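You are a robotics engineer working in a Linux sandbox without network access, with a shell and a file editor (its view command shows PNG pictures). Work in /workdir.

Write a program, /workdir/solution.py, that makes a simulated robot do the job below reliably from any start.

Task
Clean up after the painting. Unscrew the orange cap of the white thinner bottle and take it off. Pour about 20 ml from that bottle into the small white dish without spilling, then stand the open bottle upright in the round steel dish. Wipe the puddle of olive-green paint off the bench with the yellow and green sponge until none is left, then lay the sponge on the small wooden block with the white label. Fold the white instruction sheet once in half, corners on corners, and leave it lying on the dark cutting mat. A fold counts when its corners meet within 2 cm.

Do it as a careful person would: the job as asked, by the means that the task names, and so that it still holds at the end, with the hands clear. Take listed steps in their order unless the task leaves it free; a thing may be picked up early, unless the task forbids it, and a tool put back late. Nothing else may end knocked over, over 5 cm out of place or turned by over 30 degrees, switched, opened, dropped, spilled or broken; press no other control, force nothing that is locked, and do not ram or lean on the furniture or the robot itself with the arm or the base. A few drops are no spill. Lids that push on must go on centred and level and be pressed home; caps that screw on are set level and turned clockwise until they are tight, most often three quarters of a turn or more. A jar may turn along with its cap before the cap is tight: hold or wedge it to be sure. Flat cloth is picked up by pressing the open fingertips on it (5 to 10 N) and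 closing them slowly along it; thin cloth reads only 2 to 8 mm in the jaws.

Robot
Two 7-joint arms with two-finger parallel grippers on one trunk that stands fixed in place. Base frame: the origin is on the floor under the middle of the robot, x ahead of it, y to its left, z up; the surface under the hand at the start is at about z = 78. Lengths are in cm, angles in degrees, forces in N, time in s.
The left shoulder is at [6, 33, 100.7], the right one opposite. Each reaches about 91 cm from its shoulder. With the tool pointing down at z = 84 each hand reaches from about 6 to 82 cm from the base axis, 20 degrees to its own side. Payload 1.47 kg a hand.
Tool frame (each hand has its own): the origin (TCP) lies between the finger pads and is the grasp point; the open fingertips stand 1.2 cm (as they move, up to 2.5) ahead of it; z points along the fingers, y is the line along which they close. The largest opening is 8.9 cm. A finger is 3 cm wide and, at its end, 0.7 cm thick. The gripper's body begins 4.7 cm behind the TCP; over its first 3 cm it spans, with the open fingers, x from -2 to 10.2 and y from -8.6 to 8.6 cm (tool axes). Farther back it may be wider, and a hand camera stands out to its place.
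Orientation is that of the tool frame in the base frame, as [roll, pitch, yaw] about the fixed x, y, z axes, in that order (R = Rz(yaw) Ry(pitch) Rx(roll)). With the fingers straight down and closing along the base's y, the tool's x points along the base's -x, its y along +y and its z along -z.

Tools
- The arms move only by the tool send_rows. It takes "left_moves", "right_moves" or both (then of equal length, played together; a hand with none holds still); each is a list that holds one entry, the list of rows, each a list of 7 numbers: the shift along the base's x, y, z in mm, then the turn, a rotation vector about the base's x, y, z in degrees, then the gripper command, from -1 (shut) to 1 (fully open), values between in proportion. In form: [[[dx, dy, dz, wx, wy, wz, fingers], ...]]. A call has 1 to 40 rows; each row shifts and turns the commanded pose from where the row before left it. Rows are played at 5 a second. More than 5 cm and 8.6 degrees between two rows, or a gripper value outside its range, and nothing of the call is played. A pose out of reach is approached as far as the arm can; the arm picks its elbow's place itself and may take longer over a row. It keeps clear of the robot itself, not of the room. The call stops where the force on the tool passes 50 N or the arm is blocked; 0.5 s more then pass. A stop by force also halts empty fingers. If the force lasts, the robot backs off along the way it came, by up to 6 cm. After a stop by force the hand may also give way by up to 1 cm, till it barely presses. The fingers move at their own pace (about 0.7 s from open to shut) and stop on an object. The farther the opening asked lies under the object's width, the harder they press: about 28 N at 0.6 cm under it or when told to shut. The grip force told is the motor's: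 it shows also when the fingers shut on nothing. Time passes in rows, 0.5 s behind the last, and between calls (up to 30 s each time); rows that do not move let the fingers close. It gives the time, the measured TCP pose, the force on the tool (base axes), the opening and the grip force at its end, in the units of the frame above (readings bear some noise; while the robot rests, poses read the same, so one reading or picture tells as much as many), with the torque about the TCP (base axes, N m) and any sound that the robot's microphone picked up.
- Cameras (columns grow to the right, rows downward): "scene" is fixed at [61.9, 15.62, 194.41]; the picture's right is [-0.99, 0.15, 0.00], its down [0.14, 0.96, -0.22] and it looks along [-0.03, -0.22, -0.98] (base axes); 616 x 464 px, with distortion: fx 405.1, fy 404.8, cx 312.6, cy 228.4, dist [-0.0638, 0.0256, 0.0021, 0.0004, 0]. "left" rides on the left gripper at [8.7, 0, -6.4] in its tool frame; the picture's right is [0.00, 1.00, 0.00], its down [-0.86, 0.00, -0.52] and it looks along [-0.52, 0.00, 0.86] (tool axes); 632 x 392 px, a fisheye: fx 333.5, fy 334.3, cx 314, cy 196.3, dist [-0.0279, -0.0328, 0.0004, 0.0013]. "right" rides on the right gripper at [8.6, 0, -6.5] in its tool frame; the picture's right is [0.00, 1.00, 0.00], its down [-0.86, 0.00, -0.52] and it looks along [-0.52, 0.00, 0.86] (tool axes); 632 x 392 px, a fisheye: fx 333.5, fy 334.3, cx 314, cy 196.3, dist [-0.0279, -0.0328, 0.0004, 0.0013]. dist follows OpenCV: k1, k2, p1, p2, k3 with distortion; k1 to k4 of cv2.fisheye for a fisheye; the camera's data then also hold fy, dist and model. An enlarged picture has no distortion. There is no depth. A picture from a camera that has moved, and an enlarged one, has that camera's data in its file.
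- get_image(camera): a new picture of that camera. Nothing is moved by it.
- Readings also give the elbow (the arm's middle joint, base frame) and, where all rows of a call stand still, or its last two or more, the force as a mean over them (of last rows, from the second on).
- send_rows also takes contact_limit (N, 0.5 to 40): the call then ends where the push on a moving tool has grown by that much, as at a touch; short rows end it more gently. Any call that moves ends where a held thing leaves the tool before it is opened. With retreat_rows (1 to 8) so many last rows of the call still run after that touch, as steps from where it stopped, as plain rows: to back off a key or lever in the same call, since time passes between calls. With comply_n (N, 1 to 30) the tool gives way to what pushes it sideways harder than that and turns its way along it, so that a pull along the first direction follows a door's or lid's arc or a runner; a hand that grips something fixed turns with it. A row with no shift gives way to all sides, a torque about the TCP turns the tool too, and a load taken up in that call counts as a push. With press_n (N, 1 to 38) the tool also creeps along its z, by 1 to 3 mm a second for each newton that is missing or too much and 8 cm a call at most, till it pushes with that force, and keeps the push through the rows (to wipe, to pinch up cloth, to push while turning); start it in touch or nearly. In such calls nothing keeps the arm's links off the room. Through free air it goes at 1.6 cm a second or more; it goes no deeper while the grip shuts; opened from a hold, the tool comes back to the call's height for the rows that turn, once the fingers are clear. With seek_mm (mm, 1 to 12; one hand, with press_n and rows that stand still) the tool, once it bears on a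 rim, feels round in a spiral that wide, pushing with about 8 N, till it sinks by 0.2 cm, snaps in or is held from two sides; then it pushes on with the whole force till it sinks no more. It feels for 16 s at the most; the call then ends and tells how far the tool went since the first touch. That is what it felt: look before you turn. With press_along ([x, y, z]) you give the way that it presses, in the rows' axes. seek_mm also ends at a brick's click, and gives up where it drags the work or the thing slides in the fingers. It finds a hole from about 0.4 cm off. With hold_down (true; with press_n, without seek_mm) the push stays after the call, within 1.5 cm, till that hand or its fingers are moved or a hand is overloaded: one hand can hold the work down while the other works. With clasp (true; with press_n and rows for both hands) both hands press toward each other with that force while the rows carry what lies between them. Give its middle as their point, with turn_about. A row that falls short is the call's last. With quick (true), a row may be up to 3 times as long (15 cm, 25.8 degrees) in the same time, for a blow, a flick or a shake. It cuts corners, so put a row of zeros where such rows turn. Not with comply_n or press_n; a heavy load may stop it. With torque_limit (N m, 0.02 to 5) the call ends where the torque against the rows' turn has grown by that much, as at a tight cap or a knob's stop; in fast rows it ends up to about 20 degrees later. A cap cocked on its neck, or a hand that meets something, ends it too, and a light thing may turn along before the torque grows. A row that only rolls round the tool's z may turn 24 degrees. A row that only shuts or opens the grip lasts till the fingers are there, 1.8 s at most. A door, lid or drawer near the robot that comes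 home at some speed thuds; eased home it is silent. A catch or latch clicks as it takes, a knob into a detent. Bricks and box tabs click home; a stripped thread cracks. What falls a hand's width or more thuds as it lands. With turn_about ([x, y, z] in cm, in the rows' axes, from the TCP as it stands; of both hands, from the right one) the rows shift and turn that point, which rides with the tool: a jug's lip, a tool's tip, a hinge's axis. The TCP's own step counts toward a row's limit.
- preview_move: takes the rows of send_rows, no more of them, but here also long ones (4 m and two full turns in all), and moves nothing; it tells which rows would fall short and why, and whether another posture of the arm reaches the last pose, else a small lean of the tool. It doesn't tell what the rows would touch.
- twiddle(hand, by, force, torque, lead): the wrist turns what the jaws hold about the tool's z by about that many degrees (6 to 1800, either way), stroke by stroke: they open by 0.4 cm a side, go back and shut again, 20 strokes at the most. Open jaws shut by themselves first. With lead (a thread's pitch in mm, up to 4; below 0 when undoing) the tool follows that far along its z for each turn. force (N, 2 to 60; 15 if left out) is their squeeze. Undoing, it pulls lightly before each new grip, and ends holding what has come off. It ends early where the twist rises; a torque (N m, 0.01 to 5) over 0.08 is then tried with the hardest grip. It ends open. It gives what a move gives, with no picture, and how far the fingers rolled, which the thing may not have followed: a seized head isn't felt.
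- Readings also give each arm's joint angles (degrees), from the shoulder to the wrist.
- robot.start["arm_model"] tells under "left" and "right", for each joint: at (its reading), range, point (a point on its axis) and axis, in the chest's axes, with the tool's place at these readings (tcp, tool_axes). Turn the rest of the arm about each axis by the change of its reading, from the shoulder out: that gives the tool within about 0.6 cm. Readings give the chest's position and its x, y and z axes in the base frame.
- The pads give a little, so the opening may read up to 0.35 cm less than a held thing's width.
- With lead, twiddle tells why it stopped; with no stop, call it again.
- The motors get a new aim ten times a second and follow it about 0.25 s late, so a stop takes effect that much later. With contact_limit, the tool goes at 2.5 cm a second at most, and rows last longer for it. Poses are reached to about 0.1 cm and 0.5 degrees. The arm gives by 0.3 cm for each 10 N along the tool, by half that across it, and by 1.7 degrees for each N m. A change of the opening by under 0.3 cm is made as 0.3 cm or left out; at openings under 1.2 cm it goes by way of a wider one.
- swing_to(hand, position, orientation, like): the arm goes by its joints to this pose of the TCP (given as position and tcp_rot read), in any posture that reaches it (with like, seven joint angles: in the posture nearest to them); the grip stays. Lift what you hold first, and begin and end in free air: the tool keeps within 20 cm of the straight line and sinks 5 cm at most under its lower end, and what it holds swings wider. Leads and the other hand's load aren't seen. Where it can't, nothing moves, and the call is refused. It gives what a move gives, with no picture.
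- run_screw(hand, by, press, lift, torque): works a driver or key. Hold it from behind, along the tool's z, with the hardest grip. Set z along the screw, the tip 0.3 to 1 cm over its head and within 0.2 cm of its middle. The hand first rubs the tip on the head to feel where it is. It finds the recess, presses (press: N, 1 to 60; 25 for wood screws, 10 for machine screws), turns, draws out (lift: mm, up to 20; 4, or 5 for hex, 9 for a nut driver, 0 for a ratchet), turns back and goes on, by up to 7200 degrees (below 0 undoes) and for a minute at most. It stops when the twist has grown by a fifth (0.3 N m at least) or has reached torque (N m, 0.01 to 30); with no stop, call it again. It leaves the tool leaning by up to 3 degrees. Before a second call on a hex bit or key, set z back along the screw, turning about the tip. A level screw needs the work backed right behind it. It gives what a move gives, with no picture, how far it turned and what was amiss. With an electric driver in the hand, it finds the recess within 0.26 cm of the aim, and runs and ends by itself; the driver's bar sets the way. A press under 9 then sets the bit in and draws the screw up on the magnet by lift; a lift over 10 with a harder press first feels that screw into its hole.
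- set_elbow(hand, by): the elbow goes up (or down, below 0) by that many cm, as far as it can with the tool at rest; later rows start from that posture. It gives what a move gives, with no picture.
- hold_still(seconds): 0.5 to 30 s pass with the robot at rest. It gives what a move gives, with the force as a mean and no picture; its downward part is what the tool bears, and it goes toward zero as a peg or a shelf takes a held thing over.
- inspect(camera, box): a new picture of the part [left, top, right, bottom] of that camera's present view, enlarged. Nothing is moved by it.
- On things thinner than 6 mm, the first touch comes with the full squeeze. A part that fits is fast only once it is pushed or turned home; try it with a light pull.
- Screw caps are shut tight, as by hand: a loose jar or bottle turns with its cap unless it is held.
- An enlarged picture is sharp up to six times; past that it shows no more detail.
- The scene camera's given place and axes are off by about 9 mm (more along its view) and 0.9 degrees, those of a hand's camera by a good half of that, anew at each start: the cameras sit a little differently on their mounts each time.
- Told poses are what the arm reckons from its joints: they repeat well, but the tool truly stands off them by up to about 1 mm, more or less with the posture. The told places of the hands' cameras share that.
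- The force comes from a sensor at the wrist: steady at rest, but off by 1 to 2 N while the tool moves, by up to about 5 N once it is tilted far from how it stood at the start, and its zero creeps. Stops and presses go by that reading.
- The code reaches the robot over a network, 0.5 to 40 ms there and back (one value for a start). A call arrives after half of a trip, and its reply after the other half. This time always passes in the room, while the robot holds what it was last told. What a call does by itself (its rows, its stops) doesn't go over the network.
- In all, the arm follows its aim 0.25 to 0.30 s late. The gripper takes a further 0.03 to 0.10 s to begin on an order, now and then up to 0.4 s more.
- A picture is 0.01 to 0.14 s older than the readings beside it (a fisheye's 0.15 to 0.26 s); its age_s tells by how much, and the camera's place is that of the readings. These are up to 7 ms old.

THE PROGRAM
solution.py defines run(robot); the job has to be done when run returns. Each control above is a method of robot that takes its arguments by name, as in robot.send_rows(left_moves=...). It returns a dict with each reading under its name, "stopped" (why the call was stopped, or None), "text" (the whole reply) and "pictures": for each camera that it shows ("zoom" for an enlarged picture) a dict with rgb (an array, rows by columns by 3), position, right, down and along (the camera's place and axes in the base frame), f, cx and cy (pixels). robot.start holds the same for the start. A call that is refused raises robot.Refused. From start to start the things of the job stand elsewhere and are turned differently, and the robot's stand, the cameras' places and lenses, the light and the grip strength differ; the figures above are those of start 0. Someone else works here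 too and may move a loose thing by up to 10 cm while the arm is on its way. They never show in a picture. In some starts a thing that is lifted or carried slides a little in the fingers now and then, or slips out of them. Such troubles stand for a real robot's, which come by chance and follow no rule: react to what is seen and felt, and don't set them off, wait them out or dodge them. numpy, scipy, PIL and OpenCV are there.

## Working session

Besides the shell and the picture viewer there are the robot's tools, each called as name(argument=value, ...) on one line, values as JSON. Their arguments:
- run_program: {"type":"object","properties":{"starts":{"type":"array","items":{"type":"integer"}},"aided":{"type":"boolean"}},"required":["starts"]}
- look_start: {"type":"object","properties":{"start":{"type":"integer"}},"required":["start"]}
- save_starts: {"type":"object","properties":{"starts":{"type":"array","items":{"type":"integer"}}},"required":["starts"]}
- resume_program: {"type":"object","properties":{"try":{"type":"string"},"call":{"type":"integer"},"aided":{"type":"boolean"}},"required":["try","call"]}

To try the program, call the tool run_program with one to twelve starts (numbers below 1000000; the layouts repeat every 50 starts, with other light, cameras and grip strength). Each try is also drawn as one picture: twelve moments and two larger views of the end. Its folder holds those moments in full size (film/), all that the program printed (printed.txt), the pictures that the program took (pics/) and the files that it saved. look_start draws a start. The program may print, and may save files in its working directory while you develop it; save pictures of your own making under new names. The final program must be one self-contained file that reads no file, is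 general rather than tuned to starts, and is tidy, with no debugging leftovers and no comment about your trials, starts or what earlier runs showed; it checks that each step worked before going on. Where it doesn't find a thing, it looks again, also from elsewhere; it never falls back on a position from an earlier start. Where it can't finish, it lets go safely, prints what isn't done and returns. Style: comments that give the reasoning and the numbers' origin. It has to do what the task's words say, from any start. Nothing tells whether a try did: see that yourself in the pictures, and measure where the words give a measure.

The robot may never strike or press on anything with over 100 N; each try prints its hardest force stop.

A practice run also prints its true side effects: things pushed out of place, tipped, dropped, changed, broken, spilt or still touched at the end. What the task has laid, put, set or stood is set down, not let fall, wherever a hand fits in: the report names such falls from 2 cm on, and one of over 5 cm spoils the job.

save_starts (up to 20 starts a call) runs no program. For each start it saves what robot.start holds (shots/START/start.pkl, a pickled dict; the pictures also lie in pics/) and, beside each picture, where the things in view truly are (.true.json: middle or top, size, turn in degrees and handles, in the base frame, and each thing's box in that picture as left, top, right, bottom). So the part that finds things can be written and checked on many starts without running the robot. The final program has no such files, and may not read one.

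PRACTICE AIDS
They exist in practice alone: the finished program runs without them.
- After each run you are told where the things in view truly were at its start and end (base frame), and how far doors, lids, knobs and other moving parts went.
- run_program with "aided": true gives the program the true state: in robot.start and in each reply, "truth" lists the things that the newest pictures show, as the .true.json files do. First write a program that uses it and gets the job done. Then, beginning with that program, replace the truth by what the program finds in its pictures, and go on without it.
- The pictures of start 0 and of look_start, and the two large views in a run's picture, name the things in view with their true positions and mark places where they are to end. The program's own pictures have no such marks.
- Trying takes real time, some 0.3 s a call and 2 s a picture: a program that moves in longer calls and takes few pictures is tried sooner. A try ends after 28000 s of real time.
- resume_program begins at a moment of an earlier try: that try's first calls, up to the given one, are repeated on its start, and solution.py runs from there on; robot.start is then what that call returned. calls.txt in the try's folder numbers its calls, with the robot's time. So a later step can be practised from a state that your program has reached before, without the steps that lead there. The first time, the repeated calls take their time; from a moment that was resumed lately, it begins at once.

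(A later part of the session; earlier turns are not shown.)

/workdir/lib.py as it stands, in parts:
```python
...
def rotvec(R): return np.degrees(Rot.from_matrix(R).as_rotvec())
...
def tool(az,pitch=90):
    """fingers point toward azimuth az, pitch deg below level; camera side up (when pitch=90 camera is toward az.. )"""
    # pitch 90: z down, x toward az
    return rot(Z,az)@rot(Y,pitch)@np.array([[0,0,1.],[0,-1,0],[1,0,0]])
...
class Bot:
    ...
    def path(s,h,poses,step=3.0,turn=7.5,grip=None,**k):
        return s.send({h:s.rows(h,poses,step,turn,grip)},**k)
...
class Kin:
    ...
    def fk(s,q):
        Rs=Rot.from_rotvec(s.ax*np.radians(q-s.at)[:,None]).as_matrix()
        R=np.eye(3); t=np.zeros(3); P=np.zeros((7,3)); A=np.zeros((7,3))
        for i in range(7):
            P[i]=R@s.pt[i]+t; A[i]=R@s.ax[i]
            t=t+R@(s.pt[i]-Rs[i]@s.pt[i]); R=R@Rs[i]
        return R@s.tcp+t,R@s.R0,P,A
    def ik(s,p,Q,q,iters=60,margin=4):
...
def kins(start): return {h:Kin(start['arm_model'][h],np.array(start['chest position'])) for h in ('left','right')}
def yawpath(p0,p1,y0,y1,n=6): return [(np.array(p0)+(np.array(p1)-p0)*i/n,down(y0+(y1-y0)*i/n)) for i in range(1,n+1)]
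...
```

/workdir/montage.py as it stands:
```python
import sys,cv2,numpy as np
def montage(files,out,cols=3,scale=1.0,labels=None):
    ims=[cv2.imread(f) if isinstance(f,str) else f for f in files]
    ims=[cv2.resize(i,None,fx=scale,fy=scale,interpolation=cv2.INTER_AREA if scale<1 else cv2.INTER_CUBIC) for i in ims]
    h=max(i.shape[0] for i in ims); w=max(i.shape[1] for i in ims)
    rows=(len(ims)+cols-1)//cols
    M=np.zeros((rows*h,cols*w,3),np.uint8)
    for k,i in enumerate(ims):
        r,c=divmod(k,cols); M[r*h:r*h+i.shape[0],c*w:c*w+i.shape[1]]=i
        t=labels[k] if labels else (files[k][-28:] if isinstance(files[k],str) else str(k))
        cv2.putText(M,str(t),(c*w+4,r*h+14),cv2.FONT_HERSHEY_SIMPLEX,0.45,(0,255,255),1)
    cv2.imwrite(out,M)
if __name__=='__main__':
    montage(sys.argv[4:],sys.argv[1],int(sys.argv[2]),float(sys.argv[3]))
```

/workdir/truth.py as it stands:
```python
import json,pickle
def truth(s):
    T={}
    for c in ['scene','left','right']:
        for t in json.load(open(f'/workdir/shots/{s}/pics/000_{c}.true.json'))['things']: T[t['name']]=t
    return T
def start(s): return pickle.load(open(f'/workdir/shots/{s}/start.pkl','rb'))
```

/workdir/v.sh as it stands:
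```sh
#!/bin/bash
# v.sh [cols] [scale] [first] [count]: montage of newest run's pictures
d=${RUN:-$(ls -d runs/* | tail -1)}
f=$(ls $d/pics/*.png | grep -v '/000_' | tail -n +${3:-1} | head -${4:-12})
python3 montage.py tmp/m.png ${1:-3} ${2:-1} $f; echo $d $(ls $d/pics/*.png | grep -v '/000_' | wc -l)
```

View /workdir/tmp/m.png

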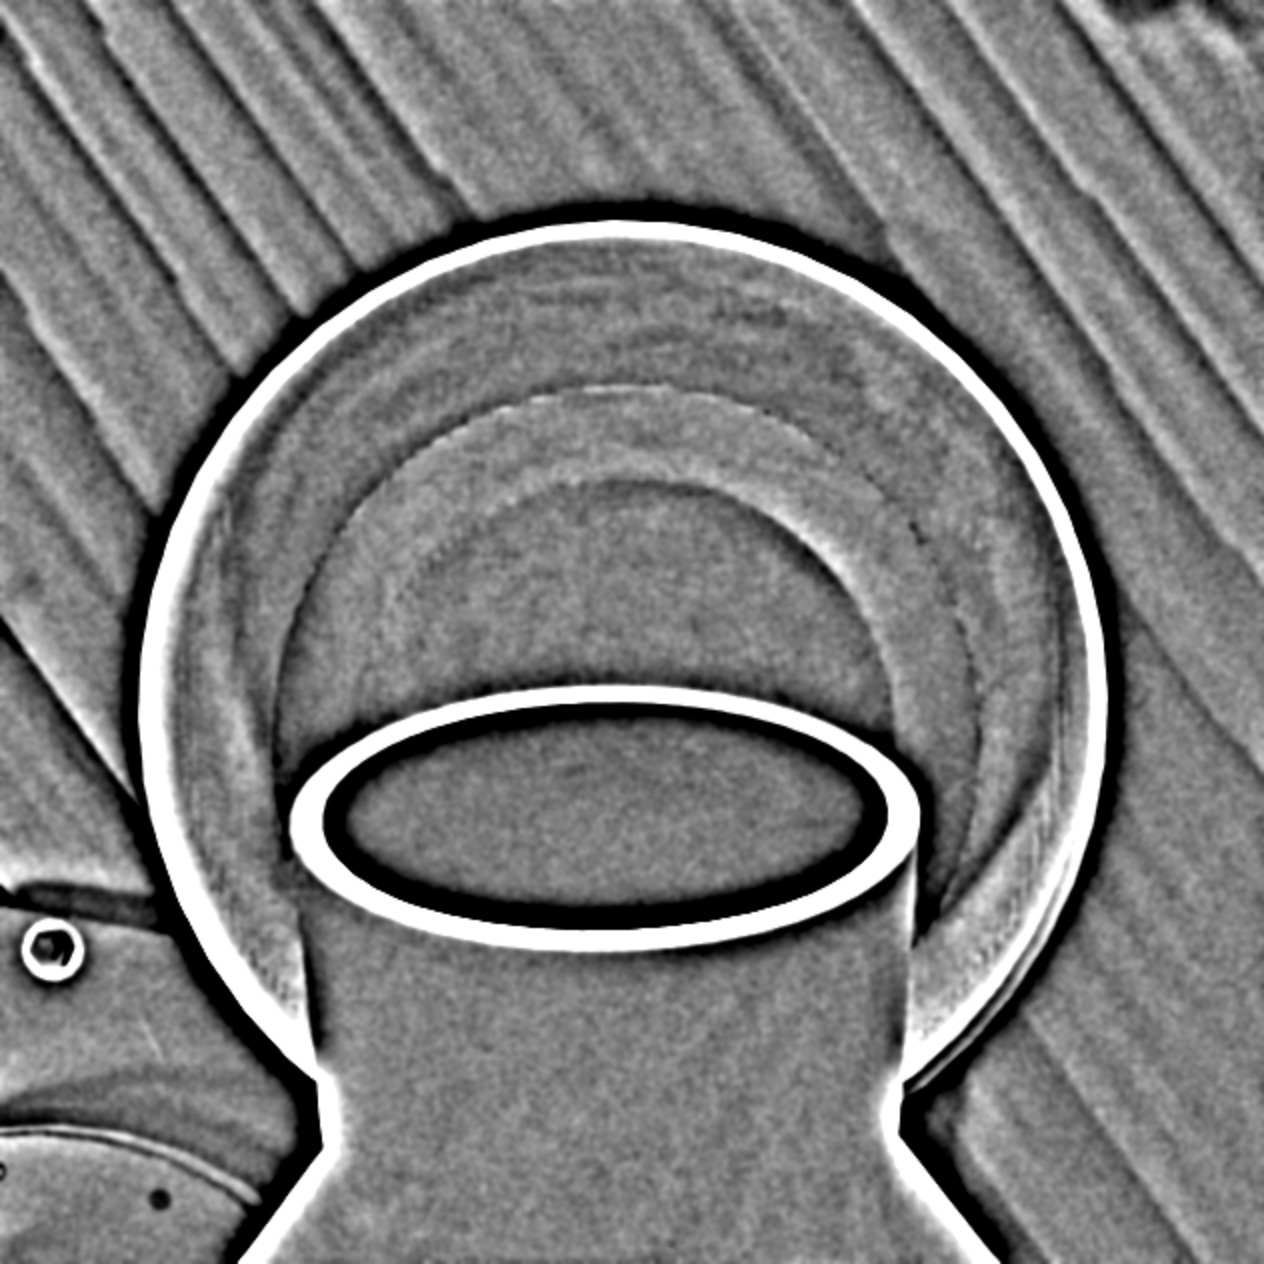

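```bash
cd /workdir && cat > tmp/k1.py <<'E'
import sys; sys.path.insert(0,'/workdir')
from lib import *
from truth import *
s=start(2); K=kins(s); k=K['right']; print(k.lim.T)
def follow(k,q,poses,step=3,turn=7.5,verbose=False):
    t,R,_,_=k.fk(q); worst=0; Q=[q]; 
    for P,Rn in poses:
        w=rotvec(Rn@R.T); n=max(1,int(np.ceil(max(np.linalg.norm(P-t)/step,np.linalg.norm(w)/turn))))
        for i in range(1,n+1):
            q,e=k.ik(t+(P-t)*i/n,Rot.from_rotvec(np.radians(w)*i/n).as_matrix()@R,q,iters=25); worst=max(worst,e); Q.append(q)
        t,R=np.array(P,float),Rn
        if verbose: print(q.round(0),round(e,2),'elbow',k.fk(q)[2][3].round(0),'wrist',k.fk(q)[2][5].round(0))
    Q=np.array(Q); return q,worst,np.abs(np.diff(Q,axis=0)).max(),Q
if __name__=='__main__':
    q0=np.array(s['right_joint angles'])
    t,R,P,A=k.fk(q0); print(P,t)
    for G,az in [((46,8,91.5),46),((50,10,91.5),44),((50,10,96),44),((44,4,91.5),44)]:
        G=np.array(G,float); R=tool(az,0)
        ps=yawpath(t,[42,0,105],0,az-180,4)+[(G-R[:,2]*9+Z*6,tool(az,45)),(G-R[:,2]*9,R),(G,R)]
        q,w,j,_=follow(k,q0,ps,verbose=True); print(G,w,j)
E
python3 tmp/k1.py
```

```text
[[-175. -116. -175.   -3. -175.  -95. -175.]
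 [ 175.  118.  175.  181.  175.  178.  175.]]
[[  6.01 -32.98 100.7 ]
 [  6.01 -32.98 100.7 ]
 [ -0.79 -43.82 127.06]
 [  3.11 -41.04 129.21]
 [ 30.45 -19.57 134.18]
 [ 30.45 -19.57 134.18]
 [ 36.27 -14.67 124.48]] [ 36.28 -14.67 109.5 ]
[  53.  -19.  -15.  116.   -5.   82. -107.] 0.0 elbow [  4. -38. 130.] wrist [ 32. -16. 133.]
[ 50. -12. -11. 112.  -2.  80. -73.] 0.0 elbow [  6. -34. 130.] wrist [ 33. -12. 132.]
[ 49.  -5.  -8. 107.  -1.  78. -39.] 0.0 elbow [  8. -32. 130.] wrist [ 35.  -9. 131.]
[ 49.   2.  -7. 101.   0.  77.  -4.] 0.02 elbow [ 10. -29. 130.] wrist [ 36.  -5. 130.]
[ 48. -16.  -3. 155.  -4.  -4.   2.] 0.01 elbow [  4. -35. 130.] wrist [ 24. -15. 110.]
[ 43.  42.   3. 152.  -1. -91.  -2.] 7.13 elbow [ 23. -17. 119.] wrist [ 22. -16.  84.]
[ 41.  44.   4. 135.  -1. -89.  -3.] 0.0 elbow [ 24. -17. 118.] wrist [29. -9. 84.]
[46.   8.  91.5] 7.129880634737529 18.466764550531778
[  53.  -19.  -15.  116.   -5.   82. -107.] 0.0 elbow [  4. -38. 130.] wrist [ 32. -16. 133.]
[ 50. -12. -11. 112.  -2.  80. -72.] 0.0 elbow [  6. -34. 130.] wrist [ 33. -12. 132.]
[ 49.  -5.  -8. 107.  -1.  78. -37.] 0.0 elbow [  8. -32. 130.] wrist [ 35.  -9. 131.]
[ 49.   2.  -7. 101.   0.  77.  -2.] 0.0 elbow [ 10. -29. 130.] wrist [ 36.  -5. 130.]
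[ 45.  -7.  -2. 147.  -7.  -4.   6.] 0.02 elbow [  7. -32. 130.] wrist [ 28. -13. 110.]
[ 38.  43.   7. 144.  -1. -91.  -5.] 2.88 elbow [ 24. -18. 119.] wrist [ 25. -13.  84.]
[ 38.  47.   7. 126.  -1. -83.  -5.] 0.0 elbow [ 25. -17. 117.] wrist [32. -7. 84.]
[50.  10.  91.5] 2.8848020368044813 16.86804489775014
[  53.  -19.  -15.  116.   -5.   82. -107.] 0.0 elbow [  4. -38. 130.] wrist [ 32. -16. 133.]
[ 50. -12. -11. 112.  -2.  80. -72.] 0.0 elbow [  6. -34. 130.] wrist [ 33. -12. 132.]
[ 49.  -5.  -8. 107.  -1.  78. -37.] 0.0 elbow [  8. -32. 130.] wrist [ 35.  -9. 131.]
[ 49.   2.  -7. 101.   0.  77.  -2.] 0.0 elbow [ 10. -29. 130.] wrist [ 36.  -5. 130.]
[ 48. -13.  -4. 143.  -6.   5.   5.] 0.0 elbow [  5. -34. 130.] wrist [ 28. -13. 114.]
[ 33.  33.  12. 148.  -0. -90.  -7.] 0.01 elbow [ 22. -21. 122.] wrist [ 25. -13.  88.]
[ 34.  39.  12. 130.  -0. -78.  -7.] 0.0 elbow [ 24. -19. 120.] wrist [32. -6. 88.]
[50. 10. 96.] 0.019872673325530693 16.976111992702336
[  53.  -19.  -15.  116.   -5.   82. -107.] 0.0 elbow [  4. -38. 130.] wrist [ 32. -16. 133.]
[ 50. -12. -11. 112.  -2.  80. -72.] 0.0 elbow [  6. -34. 130.] wrist [ 33. -12. 132.]
[ 49.  -5.  -8. 107.  -1.  78. -37.] 0.0 elbow [  8. -32. 130.] wrist [ 35.  -9. 131.]
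[ 49.   2.  -7. 101.   0.  77.  -2.] 0.0 elbow [ 10. -29. 130.] wrist [ 36.  -5. 130.]
[ 45. -25.  -2. 162.  -7.  -2.   6.] 0.0 elbow [  1. -39. 129.] wrist [ 22. -19. 110.]
[ 30.  44.  14. 160.  -4. -91. -11.] 12.49 elbow [ 26. -20. 118.] wrist [ 17. -20.  84.]
[ 18.  47.  28. 143.  -6. -91. -21.] 1.94 elbow [ 29. -23. 117.] wrist [ 24. -11.  84.]
[44.   4.  91.5] 12.492888514270456 20.839373926033915
```

```bash
cd /workdir && cat > tmp/k2.py <<'E'
import sys; sys.path.insert(0,'/workdir'); sys.path.insert(0,'/workdir/tmp')
from k1 import *
def dirv(a): return rot(Z,a)@X
def pointing(cam,lean=0,toward=None):
    toward=cam if toward is None else toward
    return rot(np.cross(Z,dirv(toward)),-lean)@rot(Z,cam)@np.diag([1.,-1,-1])
q0=np.array(s['right_joint angles']); t,R,P,A=k.fk(q0)
S=np.array([6,-33,0.])
G=np.array([52,12,98.]); az=44; R=pointing(az,90)
ps=yawpath(t,[42,0,108],0,az-180,4)+[(G-R[:,2]*7+Z*4,tool(az,45)),(G-R[:,2]*7,R),(G,R)]
qG,w,j,Q=follow(k,q0,ps,verbose=True); print(w,j,Q.min(0),Q.max(0))
L=np.array([6.1,0,1.0])
for d in [(26,-25),(26,-36),(22,-15),(26,-4),(26,6),(35,-30),(35,-10),(36,2),(45,-31),(53,-35),(47,-19),(46,-11),(42,5),(60,-35),(30,-45)]:
    d=np.array([*d,78.]); e=d-S; D=np.hypot(e[0],e[1]); a0=np.degrees(np.arctan2(e[1],e[0]))
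    a=a0+np.degrees(np.arccos(np.clip((D*D+27**2-28**2)/(2*D*27),-1,1)))
    def pose(th,z,a=a,d=d): R=pointing(a,90-th); return d+Z*(z-78)-R@L,R
    p1=(G,pointing(az,45)); p2=pose(45,97)
    mid=[(G+(p2[0]-G)*f,pointing(az+(a-az)*f,45)) for f in (.25,.5,.75,1)]
    ps=[p1]+mid+[pose(60,88),pose(80,84),pose(95,84),pose(60,88)]+mid[::-1]+[p1,(G,R)]
    q,w,j,Q=follow(k,qG,ps); m=np.minimum(Q-k.lim[:,0],k.lim[:,1]-Q).min(0)
    W=np.array([k.fk(q_)[2] for q_ in Q])
    print(d[:2],'az',round(a),'err',round(w,2),'jump',round(j),'margin',m.round(0),'end',q.round(0),'elb z',W[:,3,2].min().round(),'wr z',W[:,5,2].min().round(),'wr r',np.hypot(*(W[:,5,:2]-S[:2]).T).min().round())
E
python3 tmp/k2.py; python3 - <<'E'
import sys; sys.path.insert(0,'/workdir')
from truth import *
print({truth(s)['thinner bottle']['foot_top_z'][0] for s in range(40)},{tuple(truth(s)['white mixing dish']['size']) for s in range(40)},{tuple(truth(s)['thinner bottle']['size']) for s in range(40)},{tuple(start(s)['chest position']) for s in range(40)})
E
```

```text
[[-175. -116. -175.   -3. -175.  -95. -175.]
 [ 175.  118.  175.  181.  175.  178.  175.]]
[  53.  -19.  -15.  115.   -5.   83. -107.] 0.0 elbow [  4. -37. 130.] wrist [ 32. -16. 134.]
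[ 50. -12. -11. 109.  -2.  82. -72.] 0.0 elbow [  6. -34. 130.] wrist [ 33. -12. 133.]
[ 49.  -5.  -8. 103.  -1.  82. -37.] 0.0 elbow [  8. -31. 130.] wrist [ 35.  -9. 133.]
[49.  2. -7. 96.  0. 82. -2.] 0.0 elbow [ 11. -29. 130.] wrist [ 36.  -5. 133.]
[ 50.  -4.  -5. 134.  -3.   5.   3.] 0.02 elbow [  9. -31. 130.] wrist [ 31.  -9. 114.]
[ 36.  32.   9. 140.   0. -81.  -5.] 0.0 elbow [ 21. -21. 123.] wrist [ 29. -10.  90.]
[ 37.  38.   9. 125.   0. -73.  -6.] 0.0 elbow [ 23. -19. 121.] wrist [34. -5. 90.]
0.04239935821435549 15.180553632218988 [  35.16  -25.9   -20.4    96.18   -8.8   -81.11 -139.9 ] [ 57.9   37.84  10.18 145.3    2.89  85.5    3.07]
[ 26. -25.] az 91 err 0.94 jump 20 margin [120.  62. 146.   4. 100.  22.  54.] end [ 37.  38.   9. 125.   0. -73.  -5.] elb z 121.0 wr z 90.0 wr r 13.0
[ 26. -36.] az 63 err 2.31 jump 19 margin [120.  47. 128.   4. 105.  22.  66.] end [ 35.  38.  11. 125.   0. -73.  -7.] elb z 115.0 wr z 90.0 wr r 10.0
[ 22. -15.] az 115 err 0.02 jump 26 margin [120.  67. 143.   7. 101.  22.  46.] end [ 39.  38.   7. 125.   0. -73.  -4.] elb z 121.0 wr z 90.0 wr r 15.0
[26. -4.] az 107 err 0.02 jump 27 margin [120.  80. 128.  19. 100.  22.  56.] end [ 38.  38.   8. 125.   0. -73.  -5.] elb z 121.0 wr z 90.0 wr r 21.0
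[26.  6.] az 101 err 0.02 jump 21 margin [120.  80. 122.  26.  97.  22.  65.] end [ 38.  38.   8. 125.   0. -73.  -5.] elb z 121.0 wr z 90.0 wr r 24.0
[ 35. -30.] az 66 err 0.02 jump 17 margin [120.  70. 143.  11. 101.  22.  66.] end [ 35.  38.  11. 125.   0. -73.  -7.] elb z 121.0 wr z 90.0 wr r 16.0
[ 35. -10.] az 87 err 0.02 jump 25 margin [120.  80. 138.  20.  99.  22.  61.] end [ 38.  38.   8. 125.   0. -73.  -5.] elb z 121.0 wr z 90.0 wr r 21.0
[36.  2.] az 83 err 0.02 jump 28 margin [120.  80. 132.  28.  95.  22.  68.] end [ 39.  38.   6. 125.   0. -73.  -4.] elb z 121.0 wr z 90.0 wr r 25.0
[ 45. -31.] az 49 err 0.02 jump 15 margin [120.  80. 149.  19. 100.  22.  72.] end [ 35.  38.  11. 125.   0. -73.  -7.] elb z 121.0 wr z 90.0 wr r 20.0
[ 53. -35.] az 29 err 0.02 jump 20 margin [119.  79. 146.  26. 101.  22.  79.] end [ 32.  39.  15. 125.  -0. -73. -10.] elb z 120.0 wr z 90.0 wr r 24.0
[ 47. -19.] az 58 err 0.02 jump 16 margin [120.  80. 155.  25.  97.  22.  69.] end [ 36.  38.  10. 125.   0. -73.  -6.] elb z 121.0 wr z 90.0 wr r 24.0
[ 46. -11.] az 63 err 0.02 jump 20 margin [120.  80. 150.  27.  96.  22.  70.] end [ 37.  38.   9. 125.   0. -73.  -5.] elb z 121.0 wr z 90.0 wr r 25.0
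[42.  5.] az 65 err 0.02 jump 28 margin [120.  80. 142.  35.  87.  22.  77.] end [ 37.  38.  10. 125.   0. -73.  -6.] elb z 121.0 wr z 90.0 wr r 29.0
[ 60. -35.] az 9 err 0.02 jump 29 margin [ 44.  80.  44.  26. 142.  22. 134.] end [ 48.  38.  -4. 125.   1. -73.   2.] elb z 121.0 wr z 90.0 wr r 26.0
[ 30. -45.] az 36 err 5.78 jump 35 margin [ 99.  41. 127.   4.  94.  22.  76.] end [ 74.  44. -35. 125.   2. -72.  23.] elb z 113.0 wr z 90.0 wr r 9.0
{78.0} {(6.8, 6.6, 2.3)} {(4.4, 4.4, 11.6)} {(-0.02, -0.0, 100.68), (0.0, 0.01, 100.69), (-0.01, -0.0, 100.7), (-0.01, 0.0, 100.69), (-0.01, 0.01, 100.71), (-0.0, 0.0, 100.68), (-0.02, -0.01, 100.69), (0.01, -0.0, 100.7), (0.01, -0.0, 100.69), (0.0, -0.01, 100.69), (0.0, 0.0, 100.71), (-0.01, -0.01, 100.72), (-0.01, -0.01, 100.71), (0.0, 0.02, 100.7), (0.0, 0.02, 100.69), (-0.0, -0.02, 100.71), (0.02, -0.0, 100.7), (0.02, 0.01, 100.71), (-0.01, 0.01, 100.7), (-0.01, 0.01, 100.69), (-0.02, 0.01, 100.71), (0.03, -0.01, 100.71), (0.0, -0.0, 100.69), (-0.0, 0.01, 100.71), (-0.01, 0.0, 100.72), (-0.01, 0.0, 100.71), (0.01, -0.01, 100.7), (0.01, 0.0, 100.71), (0.0, -0.01, 100.72), (0.01, 0.02, 100.7), (0.01, -0.02, 100.71)}
```

```bash
mkdir -p /workdir/src && cd /workdir && cat > src/a_geom.py <<'E'
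import cv2
import numpy as np
from scipy import ndimage
from scipy.optimize import least_squares
from scipy.spatial.transform import Rotation

X, Y, Z = np.eye(3)


class Trouble(Exception):
    """A step can't be finished; the text says why."""


class Slipped(Trouble):
    """A carried thing has left the fingers."""


# ------------------------------------------------------------------ geometry

def heading(degrees):
    """The level unit vector with that azimuth."""
    return np.array([np.cos(np.radians(degrees)), np.sin(np.radians(degrees)), 0.0])


def azimuth(vector):
    return float(np.degrees(np.arctan2(vector[1], vector[0])))


def wrap(degrees, period=360):
    return (degrees + period / 2) % period - period / 2


def at(point, z):
    """The point's x and y at height z."""
    return np.array([point[0], point[1], z], float)


def apart(a, b):
    """The level distance of two points."""
    return float(np.hypot(a[0] - b[0], a[1] - b[1]))


def matrix(turn):
    """The matrix of a rotation vector in degrees."""
    return Rotation.from_rotvec(np.radians(turn)).as_matrix()


def turn_of(rot):
    return np.degrees(Rotation.from_matrix(rot).as_rotvec())


def pointing(camera, lean=0.0, toward=None):
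    """The tool pointing down with its camera on the side of azimuth `camera`, then leant so
    that the fingers point `lean` degrees off the vertical toward an azimuth (the camera's)."""
    tilt = np.cross(heading(camera if toward is None else toward), Z) * lean
    return matrix(tilt) @ matrix(Z * camera) @ np.diag([1.0, -1.0, -1.0])


def tilt_and_camera(rot):
    """Undoes `pointing`: the lean as a rotation vector, and the camera's azimuth."""
    axis = np.cross(-Z, rot[:, 2])
    size = np.linalg.norm(axis)
    tilt = axis / max(size, 1e-9) * np.degrees(np.arctan2(size, -rot[2, 2]))
    return tilt, azimuth(matrix(-tilt) @ rot[:, 0])


def tip_ahead(width):
    """How far the fingertips stand ahead of the TCP: they swing forward as they close."""
    return float(np.interp(width, [0, 5, 7, 7.7, 8.36, 8.9], [2.6, 2.35, 1.95, 1.75, 1.52, 1.3]))
E
cat > src/c_hand.py <<'E'
from a_geom import *
from b_view import *


# --------------------------------------------------------------------- hands

OPEN = 8.9


class Hand:
    """One arm with its gripper and camera. Both hands share `state`, the newest readings."""

    def __init__(self, robot, state, side):
        self.robot, self.state, self.side = robot, state, side
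        self.sign = 1 if side == "left" else -1
        self.shoulder = np.array([6.0, 33.0 * self.sign, 100.7])
        self.opening = OPEN
        self.carrying = False
        self.mount = np.zeros(6)

    def call(self, name, **arguments):
        reply = getattr(self.robot, name)(**arguments)
        self.state.update(reply)
        return reply

    def reading(self, name):
        return np.array(self.state[f"{self.side}_{name}"], float)

    @property
    def pos(self):
        return self.reading("position")

    @property
    def rot(self):
        return Rotation.from_euler("xyz", self.reading("tcp_rot"), degrees=True).as_matrix()

    @property
    def width(self):
        return float(self.reading("gripper_width"))

    def outward(self, point):
        """The azimuth from the shoulder to the point."""
        return azimuth(np.asarray(point) - self.shoulder)

    def reaches(self, point, limit=67.0):
        """Pointing down, the tool gets 71 cm from the shoulder; the rest is margin."""
        return apart(point, self.shoulder) <= limit

    def send(self, rows, **options):
        """Plays rows of six numbers; returns why they were stopped, or None."""
        jaw = float(np.clip(2 * self.opening / OPEN - 1, -1, 1))
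        rows = [[*map(float, row), jaw] for row in rows]
        for first in range(0, len(rows), 40):
            moves = {f"{self.side}_moves": [rows[first:first + 40]]}
            stopped = self.call("send_rows", **moves, **options)["stopped"]
            if stopped:
                print('  STOP', self.side, stopped[:110])  #DEV
                if self.carrying and "left the" in stopped:
                    self.carrying = False
                    raise Slipped("it slipped out of the fingers")
                return stopped
        return None

    def path(self, poses, step=3.5, turn=8.0, **options):
        """Straight lines through (position, orientation) poses, `step` cm and `turn` degrees a row."""
        pos, rot, rows = self.pos, self.rot, []
        for next_pos, next_rot in poses:
            shift, swing = next_pos - pos, turn_of(next_rot @ rot.T)
            count = int(max(np.linalg.norm(shift) / step, np.linalg.norm(swing) / turn)) + 1
            rows += [[*(10 * shift / count), *(swing / count)]] * count
            pos, rot = next_pos, next_rot
        return self.send(rows, **options)

    def move(self, pos, rot=None, **options):
        return self.path([(pos, self.rot if rot is None else rot)], **options)

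    def shift(self, by, **options):
        return self.move(self.pos + by, **options)

    def travel(self, pos, rot, step=3.5, turn=8.0):
        """A straight move that turns the way round that the last joint allows: its stop lies
        where the camera faces the arm's own shoulder, so the camera never passes that side."""
        start = self.pos
        (tilt0, camera0), (tilt1, camera1) = tilt_and_camera(self.rot), tilt_and_camera(rot)
        by_joint = self.outward(start) + self.sign * self.reading("joint angles")[6]
        camera0 = by_joint + wrap(camera0 - by_joint)
        camera1 = self.outward(pos) + wrap(camera1 - self.outward(pos))
        count = int(max(np.linalg.norm(pos - start) / step,
                        np.hypot(camera1 - camera0, np.linalg.norm(tilt1 - tilt0)) / turn) * 1.03) + 1
        poses = [(start + (pos - start) * part,
                  matrix(tilt0 + (tilt1 - tilt0) * part) @ pointing(camera0 + (camera1 - camera0) * part))
                 for part in np.linspace(0, 1, count + 1)[1:]]
        self.path(poses, step=step, turn=turn)
        self.arrive(pos, rot)

    def arrive(self, pos, rot):
        """Checks that a pose in free air was reached, and makes up a shortfall once."""
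        for last in (False, True):
            if np.linalg.norm(self.pos - pos) < 0.5 and np.linalg.norm(turn_of(rot @ self.rot.T)) < 2:
                return
            print('  SHORT', self.side, self.pos - pos, turn_of(rot @ self.rot.T), self.reading("joint angles"))  #DEV
            if last:
                raise Trouble(f"the {self.side} hand can't get to {np.round(pos)}")
            self.move(pos, rot, step=2.0)

    def rise(self, z, **options):
        if self.pos[2] < z - 0.5:
            self.move(at(self.pos, z), **options)

    def grip(self, opening, rows=1, **options):
        """Drives the jaws to that opening and returns the one they came to."""
        self.opening = opening
        self.send([np.zeros(6)] * rows, **options)
        return self.width

    def touch(self, depth, limit=3.0):
        """Sinks by up to `depth`; true if it met something."""
        return self.shift(-Z * depth, step=0.4, contact_limit=limit) is not None

    def look(self):
        picture = self.call("get_image", camera=self.side)["pictures"][self.side]
        return View(picture, self.mount)

    def zoom(self, view, point, radius):
        """An enlarged picture of what lies within `radius` cm of a point in the present view."""
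        u, v = view.project(point)
        half = radius * view.f / np.linalg.norm(point - view.position)
        height, width = view.rgb.shape[:2]
        half = min(half, height / 2)
        u, v = np.clip(u, half, width - half), np.clip(v, half, height - half)
        box = [int(u - half), int(v - half), int(u + half), int(v + half)]
        return View(self.call("inspect", camera=self.side, box=box)["pictures"]["zoom"], self.mount)
E
cat > src/b_view.py <<'E'
from a_geom import *


# ------------------------------------------------------------------- cameras

class View:
    """A picture with its camera. `mount` corrects the camera's told place: a shift (cm) and a
    turn (degrees), both in the camera's own axes."""

    def __init__(self, picture, mount=np.zeros(6)):
        self.picture = picture
        self.rgb = np.ascontiguousarray(picture["rgb"], np.uint8)
        told = np.array([picture["right"], picture["down"], picture["along"]], float).T
        self.position = np.array(picture["position"], float) + told @ mount[:3]
        self.axes = told @ matrix(mount[3:])
        self.f = picture["f"]
        self.scale = np.array([picture["f"], picture.get("fy", picture["f"])])
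        self.middle = np.array([picture["cx"], picture["cy"]])
        self.fisheye = picture["dist"] if picture.get("model") == "fisheye" else None

    def bend(self, angle):
        k = self.fisheye
        return angle * (1 + k[0] * angle ** 2 + k[1] * angle ** 4 + k[2] * angle ** 6 + k[3] * angle ** 8)

    def project(self, points):
        """Pixels of base-frame points; far outside the picture where the lens doesn't see them."""
        local = (np.asarray(points, float) - self.position) @ self.axes
        off = np.hypot(local[..., 0], local[..., 1]) + 1e-9
        angle = np.arctan2(off, local[..., 2])
        seen = angle < 1.1
        angle = np.minimum(angle, 1.1)
        radius = np.where(seen, np.tan(angle) if self.fisheye is None else self.bend(angle), 9.0)
        return local[..., :2] * (radius / off)[..., None] * self.scale + self.middle

    def rays(self, pixels):
        flat = (np.asarray(pixels, float) - self.middle) / self.scale
        radius = np.hypot(flat[..., 0], flat[..., 1]) + 1e-9
        if self.fisheye is None:
            angle = np.arctan(radius)
        else:
            table = np.linspace(0, 1.25, 500)
            angle = np.interp(radius, self.bend(table), table)
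        local = np.concatenate([flat * (np.sin(angle) / radius)[..., None], np.cos(angle)[..., None]], -1)
        return local @ self.axes.T

    def on_level(self, pixels, z):
        """Where the pixels' rays meet the level z."""
        rays = self.rays(pixels)
        return self.position + rays * ((z - self.position[2]) / rays[..., 2])[..., None]
E
cat > dev.py <<'E'
import sys,time
sys.path.insert(0,'/workdir/src')
from c_hand import *
np.set_printoptions(precision=2,suppress=True,linewidth=170)
def hands(robot):
    st=dict(robot.start); L,R=Hand(robot,st,'left'),Hand(robot,st,'right')
    for h in (L,R): h.opening=0 if h.reading('gripper_force')>10 else h.width
    return st,L,R
def tr(st,name):
    for t in st.get('truth',[]):
        if t['name']==name: return t
def show(h,tag=''):
    print(tag,h.side,'t',h.state['time_s'],'p',h.pos,'F',h.reading('force'),'w',h.width,'q',h.reading('joint angles').round())
E
cat > solution.py <<'E'
import sys; sys.path.insert(0,'/workdir')
from dev import *
def run(robot):
    t0=time.time()
    st,L,R=hands(robot)
    T={t['name']:t for t in st['truth']}
    c=np.array(T['thinner cap']['centre']); d=at(T['white mixing dish']['centre'],78)
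    L.travel(np.array([35,35,108.]),pointing(-90))
    R.opening=7
    R.travel(at(c,100),pointing(90)); R.move(at(c,85.9),step=2); print(R.grip(0)); R.shift(Z*4,step=2)
    spot=np.array([34,-2,0.]); R.travel(at(spot,89.9),pointing(90)); R.move(at(spot,86.7),step=1.5); print(R.touch(2,2)); show(R); R.grip(7); R.rise(100)
    R.travel(np.array([38,-35,108.]),pointing(44)); v=R.look(); c=np.array(tr(st,'thinner cap')['centre']); print(c)
    # dish from the side
    for P,Q in [(d+[-12,0,13],pointing(0,60)),(d+[0,-12,13],pointing(90,60))]:
        try: R.travel(P,Q); R.zoom(R.look(),d+Z,5)
        except Trouble as e: print(e)
    R.travel(np.array([42,-25,108.]),pointing(44,30))
    L.opening=5.5; L.travel(at(c,100),pointing(-45)); L.move(at(c,90.6),step=2); print(L.grip(0)); L.rise(104,step=2.5)
    G=np.array([52,12,98.]); L.travel(G+Z*7.1,pointing(-45)); H=pointing(44,90)
    R.opening=OPEN; R.travel(G-H[:,2]*9+Z*2,pointing(44,50)); R.travel(G-H[:,2]*7,H); show(R); R.look(); R.move(G,H,step=1.5); print(R.grip(0)); show(R)
    r=L.call('twiddle',hand='left',by=-720,force=30,torque=1.5,lead=-3); print(r['stopped']); show(L)
    L.shift(Z*3,step=1.5); L.travel(np.array([33,8,100.]),pointing(-45)); L.move(np.array([33,8,81.]),step=3); print(L.touch(2,2)); show(L); L.grip(4.5); L.rise(100); L.travel(np.array([40,35,108.]),pointing(-45))
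    R.zoom(R.look(),G+Z*6,2.5)
    D=apart(d,R.shoulder); a=R.outward(d)+np.degrees(np.arccos(np.clip((D*D+27**2-35**2)/(2*D*27),-1,1)))
    lip=np.array([6.1,0,1.0])
    def pose(th,z=None):
        Q=pointing(a,90-th); z=z or 84+11.6*max(0,np.cos(np.radians(th))-np.cos(np.radians(80)))
        return at(d-heading(a)*0.4,z)-Q@lip,Q
    R.travel(G,pointing(44,40),turn=5); show(R); R.travel(*pose(50,98),step=2.5,turn=5); show(R); R.path([pose(50),pose(60),pose(70)],step=2,turn=3); show(R)
    print('real',time.time()-t0)
    v=R.look(); R.zoom(v,d+Z*2,4.2)
    for th in np.arange(73,90,2.):
        R.path([pose(th)],turn=1); R.call('hold_still',seconds=5); v.position=v.position; v=R.look(); R.zoom(v,d+Z*2,4.2); print(th,st['right_mean force'],'real',time.time()-t0)
    R.path([pose(70),pose(60),pose(50),pose(50,98)],step=2,turn=4); R.travel(G,pointing(44,40),step=2.5,turn=5); R.travel(G,H,turn=5); show(R); R.zoom(R.look(),G+Z*6,2.5)
    print(tr(st,'thinner bottle'))
    L.opening=4.5; L.travel(G+Z*12,pointing(44)); L.move(G+Z*7.1,step=1.5); print(L.grip(0)); show(L); R.grip(OPEN); R.move(G-H[:,2]*7,step=2); R.travel(np.array([42,-25,108.]),pointing(44))
    L.look(); s=np.array((tr(st,'steel parts dish') or T['steel parts dish'])['centre'])
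    L.travel(at(s,100),pointing(44),step=2.5); L.move(at(s,91.6),step=2); print(L.touch(2,2)); show(L); L.grip(5); L.rise(102); L.look(); print(tr(st,'thinner bottle'),'real',time.time()-t0)
E
```

```text
(no output)
```

run_program(starts=[4], aided=true)

```text
start 4: the program ran to its end; ended at 208 s after 97 calls; force stops 0; side effects: sponge was laid on the spill, not wiped over it; picture: runs/017_start4/film.png
truly, at the start (base frame, cm): thinner bottle middle [46.5, -40.8, 83.8], turned 33.0 degrees; white mixing dish middle [44.9, -31.3, 79.1], turned 138.0 degrees; dish top [42.9, 20.2, 79.4], turned 77.0 degrees; sponge middle [46.4, 34.7, 79.6]; wooden display base middle [41.0, -14.9, 78.9], turned 40.0 degrees; instruction sheet middle [65.7, -2.5, 78.3], its own corners [[50.2, 6.8, 78.0], [51.7, -13.9, 78.0], [81.1, -11.8, 78.3], [79.6, 8.9, 78.4]], 100% lying open; cutting mat top [75.3, -1.2, 78.3], turned -90.0 degrees; thinner cap middle [46.5, -40.8, 89.2], turned 33.0 degrees; steel parts dish middle [42.9, 20.2, 80.1], turned 77.0 degrees; timer dial middle [57.5, -38.5, 82.8], turned to 0.0 degrees (shut 0.0, open 355.0); kitchen timer middle [57.5, -38.5, 79.7], turned -90.0 degrees; narrow sprue middle [69.8, 20.7, 78.7], turned -90.0 degrees; black computer mouse middle [63.0, -26.9, 80.1], turned -87.0 degrees; left mouse button middle [65.3, -25.0, 81.0], turned to -0.0 degrees (shut 0.0, open 2.0); right mouse button middle [65.6, -28.5, 81.0], turned to -0.0 degrees (shut 0.0, open 2.0); black rubber tyre middle [78.7, 12.2, 79.0]
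truly, at the end (base frame, cm): thinner bottle middle [43.2, 20.4, 85.2], turned 44.0 degrees; white mixing dish middle [44.9, -31.3, 79.1], turned 138.0 degrees; dish top [42.9, 20.2, 79.4], turned 77.0 degrees; sponge middle [46.4, 34.7, 79.6]; wooden display base middle [41.0, -14.9, 78.9], turned 40.0 degrees; instruction sheet middle [65.7, -2.5, 78.3], its own corners [[50.2, 6.8, 78.0], [51.7, -13.9, 78.0], [81.1, -11.8, 78.3], [79.6, 8.9, 78.4]], 100% lying open; cutting mat top [75.3, -1.2, 78.3], turned -90.0 degrees; steel parts dish middle [42.9, 20.2, 80.1], turned 77.0 degrees; thinner cap middle [33.2, 8.0, 78.7], turned 2.0 degrees; timer dial middle [57.5, -38.5, 82.8], turned to 0.0 degrees (shut 0.0, open 355.0); curved black tubing middle [65.0, 13.8, 78.4]; kitchen timer middle [57.5, -38.5, 79.7], turned -90.0 degrees; black computer mouse middle [63.0, -26.9, 80.1], turned -87.0 degrees; left mouse button middle [65.3, -25.0, 81.0], turned to -0.0 degrees (shut 0.0, open 2.0); right mouse button middle [65.6, -28.5, 81.0], turned to -0.0 degrees (shut 0.0, open 2.0); narrow sprue middle [69.8, 20.7, 78.7], turned -90.0 degrees
truly, parts that move: timer dial turns from 0 (shut) to 355 (open) degrees: 0 at the start, 0 to 0 on the way, 0 at the end; left mouse button turns from 0 (shut) to 2 (open) degrees: -0 at the start, -0 to -0 on the way, -0 at the end; right mouse button turns from 0 (shut) to 2 (open) degrees: -0 at the start, -0 to -0 on the way, -0 at the end; lamp head turns from -25 (shut) to 45 (open) degrees: 0 at the start, 0 to 0 on the way, 0 at the end; tweezer leg turns from 0 (shut) to 6 (open) degrees: -0 at the start, -0 to -0 on the way, -0 at the end; scroll wheel turns from 0 (shut) to 360 (open) degrees: 0 at the start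, 0 to 0 on the way, 0 at the end; nipper handle turns from 0 (shut) to 18 (open) degrees: -0 at the start, -0 to -0 on the way, -0 at the end
manded pose now l
True
 right t 16.6 p [34.02 -2.   85.91] F [-0.2 -0.1  0. ] w 4.36 q [ 74.  -1. -26. 137.  -0.  44. -42.]
[34.  -2.2 89.2]
  SHORT right [ 1.52 -0.96  5.01] [ 10.32 -17.46  -8.26] [  44.2 -106.9  -44.9  181.1  -74.2   75.3   31.4]
  SHORT right [ 1.46 -1.    4.88] [ 10.19 -17.    -7.67] [  51.8 -115.1  -47.1  181.2  -79.8   86.    34. ]
the right hand can't get to [ 33. -31.  91.]
2.56
 right t 49.2 p [46.98  7.15 97.97] F [-2.7  3.4 -1.6] w 8.88 q [ 29.  32.  17. 140.   0. -81. -10.]
4.36
 right t 52.6 p [51.97 11.95 97.93] F [-0.9  1.6 -1.5] w 4.36 q [ 31.  39.  17. 125.   0. -73. -11.]
it turns too hard, or the strokes slip, at about 0.78 N m
 left t 97.1 p [ 52.    11.96 105.58] F [ 0.1  0.  -0.1] w 3.88 q [ 6.  5. 19. 97. -2. 78. 16.]
  STOP left stopped in row 1 (left hand): the force on the tool changed by as much as was asked (hand on the other arm); t
True
 left t 102.1 p [33.13  7.94 94.29] F [0.  0.  0.4] w 2.6 q [ 17. -21.  24. 140.  10.  58. -10.]
 right t 109.4 p [52.07 11.99 98.05] F [-0.8  1.1 -1.8] w 4.24 q [ 64.  13. -20. 117.  16.  10. -12.]
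 right t 114.3 p [ 42.35 -36.34  94.9 ] F [-0.6  1.8 -1.9] w 4.24 q [ 30. -35. -52. 149.  17.  48. -92.]
 right t 117.5 p [ 42.1  -37.04  84.81] F [-0.1  0.7 -1.5] w 4.24 q [ 35. -17. -52. 153.  12.  34. -88.]
real 159.26424407958984
73.0 [-0.01, 0.53, -1.34] real 169.13680458068848
75.0 [-0.14, 0.39, -1.33] real 176.51611876487732
77.0 [0.07, 0.44, -1.27] real 185.75058102607727
79.0 [0.17, 0.15, -1.17] real 196.41651248931885
81.0 [0.19, -0.03, -1.35] real 206.65601325035095
83.0 [0.04, 0.03, -1.43] real 216.36095261573792
85.0 [-0.03, -0.24, -1.09] real 227.05871772766113
87.0 [0.04, -0.1, -1.22] real 236.93026876449585
89.0 [0.0, -0.43, -1.35] real 246.72421169281006
 right t 189.3 p [51.83 12.01 97.95] F [-2.3  3.  -1.9] w 4.24 q [ 29.  39.  19. 125.  -0. -73. -12.]
{'name': 'thinner bottle', 'centre': [51.8, 12.0, 97.9], 'size': [4.4, 4.4, 11.6], 'yaw': 44.0, 'tilt': 6, 'foot_top_z': [91.9, 103.9]}
2.04
 left t 194.9 p [ 51.97  12.02 105.07] F [-0.8  0.8  0.2] w 2.04 q [ 8.  6. 18. 97. -2. 78. 70.]
  STOP left stopped in row 2 (left hand): the force on the tool changed by as much as was asked; the commanded pose now li
True
 left t 205.3 p [43.13 20.18 92.43] F [0.8 0.4 0.7] w 2.04 q [  5. -13.  14. 138.   4.  54.  60.]
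{'name': 'thinner bottle', 'centre': [43.2, 20.4, 85.2], 'size': [4.4, 4.4, 11.6], 'yaw': 44.0, 'tilt': 0, 'foot_top_z': [79.4, 91.0]} real 292.31168246269226
```

```bash
cd /workdir; head -12 runs/017_start4/printed.txt; ls runs/017_start4/pics/*.png | xargs -n1 basename | tr '\n' ' '; ./v.sh 3 1 1 9
```

```text
4.36
  STOP right stopped in row 4 (right hand): the force on the tool changed by as much as was asked; the commanded pose now l
True
 right t 16.6 p [34.02 -2.   85.91] F [-0.2 -0.1  0. ] w 4.36 q [ 74.  -1. -26. 137.  -0.  44. -42.]
[34.  -2.2 89.2]
  SHORT right [ 1.52 -0.96  5.01] [ 10.32 -17.46  -8.26] [  44.2 -106.9  -44.9  181.1  -74.2   75.3   31.4]
  SHORT right [ 1.46 -1.    4.88] [ 10.19 -17.    -7.67] [  51.8 -115.1  -47.1  181.2  -79.8   86.    34. ]
the right hand can't get to [ 33. -31.  91.]
2.56
 right t 49.2 p [46.98  7.15 97.97] F [-2.7  3.4 -1.6] w 8.88 q [ 29.  32.  17. 140.   0. -81. -10.]
4.36
 right t 52.6 p [51.97 11.95 97.93] F [-0.9  1.6 -1.5] w 4.36 q [ 31.  39.  17. 125.   0. -73. -11.]
000_left.png 000_right.png 000_scene.png 016_right.png 021_right.png 022_zoom.png 034_right.png 048_right.png 049_zoom.png 055_right.png 056_zoom.png 060_right.png 061_zoom.png 065_right.png 066_zoom.png 069_right.png 070_zoom.png 074_right.png 075_zoom.png 079_right.png 080_zoom.png 083_right.png 084_zoom.png 088_right.png 089_zoom.png 092_right.png 093_zoom.png 097_right.png 098_zoom.png 103_right.png 104_zoom.png 112_left.png 118_left.png runs/017_start4 30
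```

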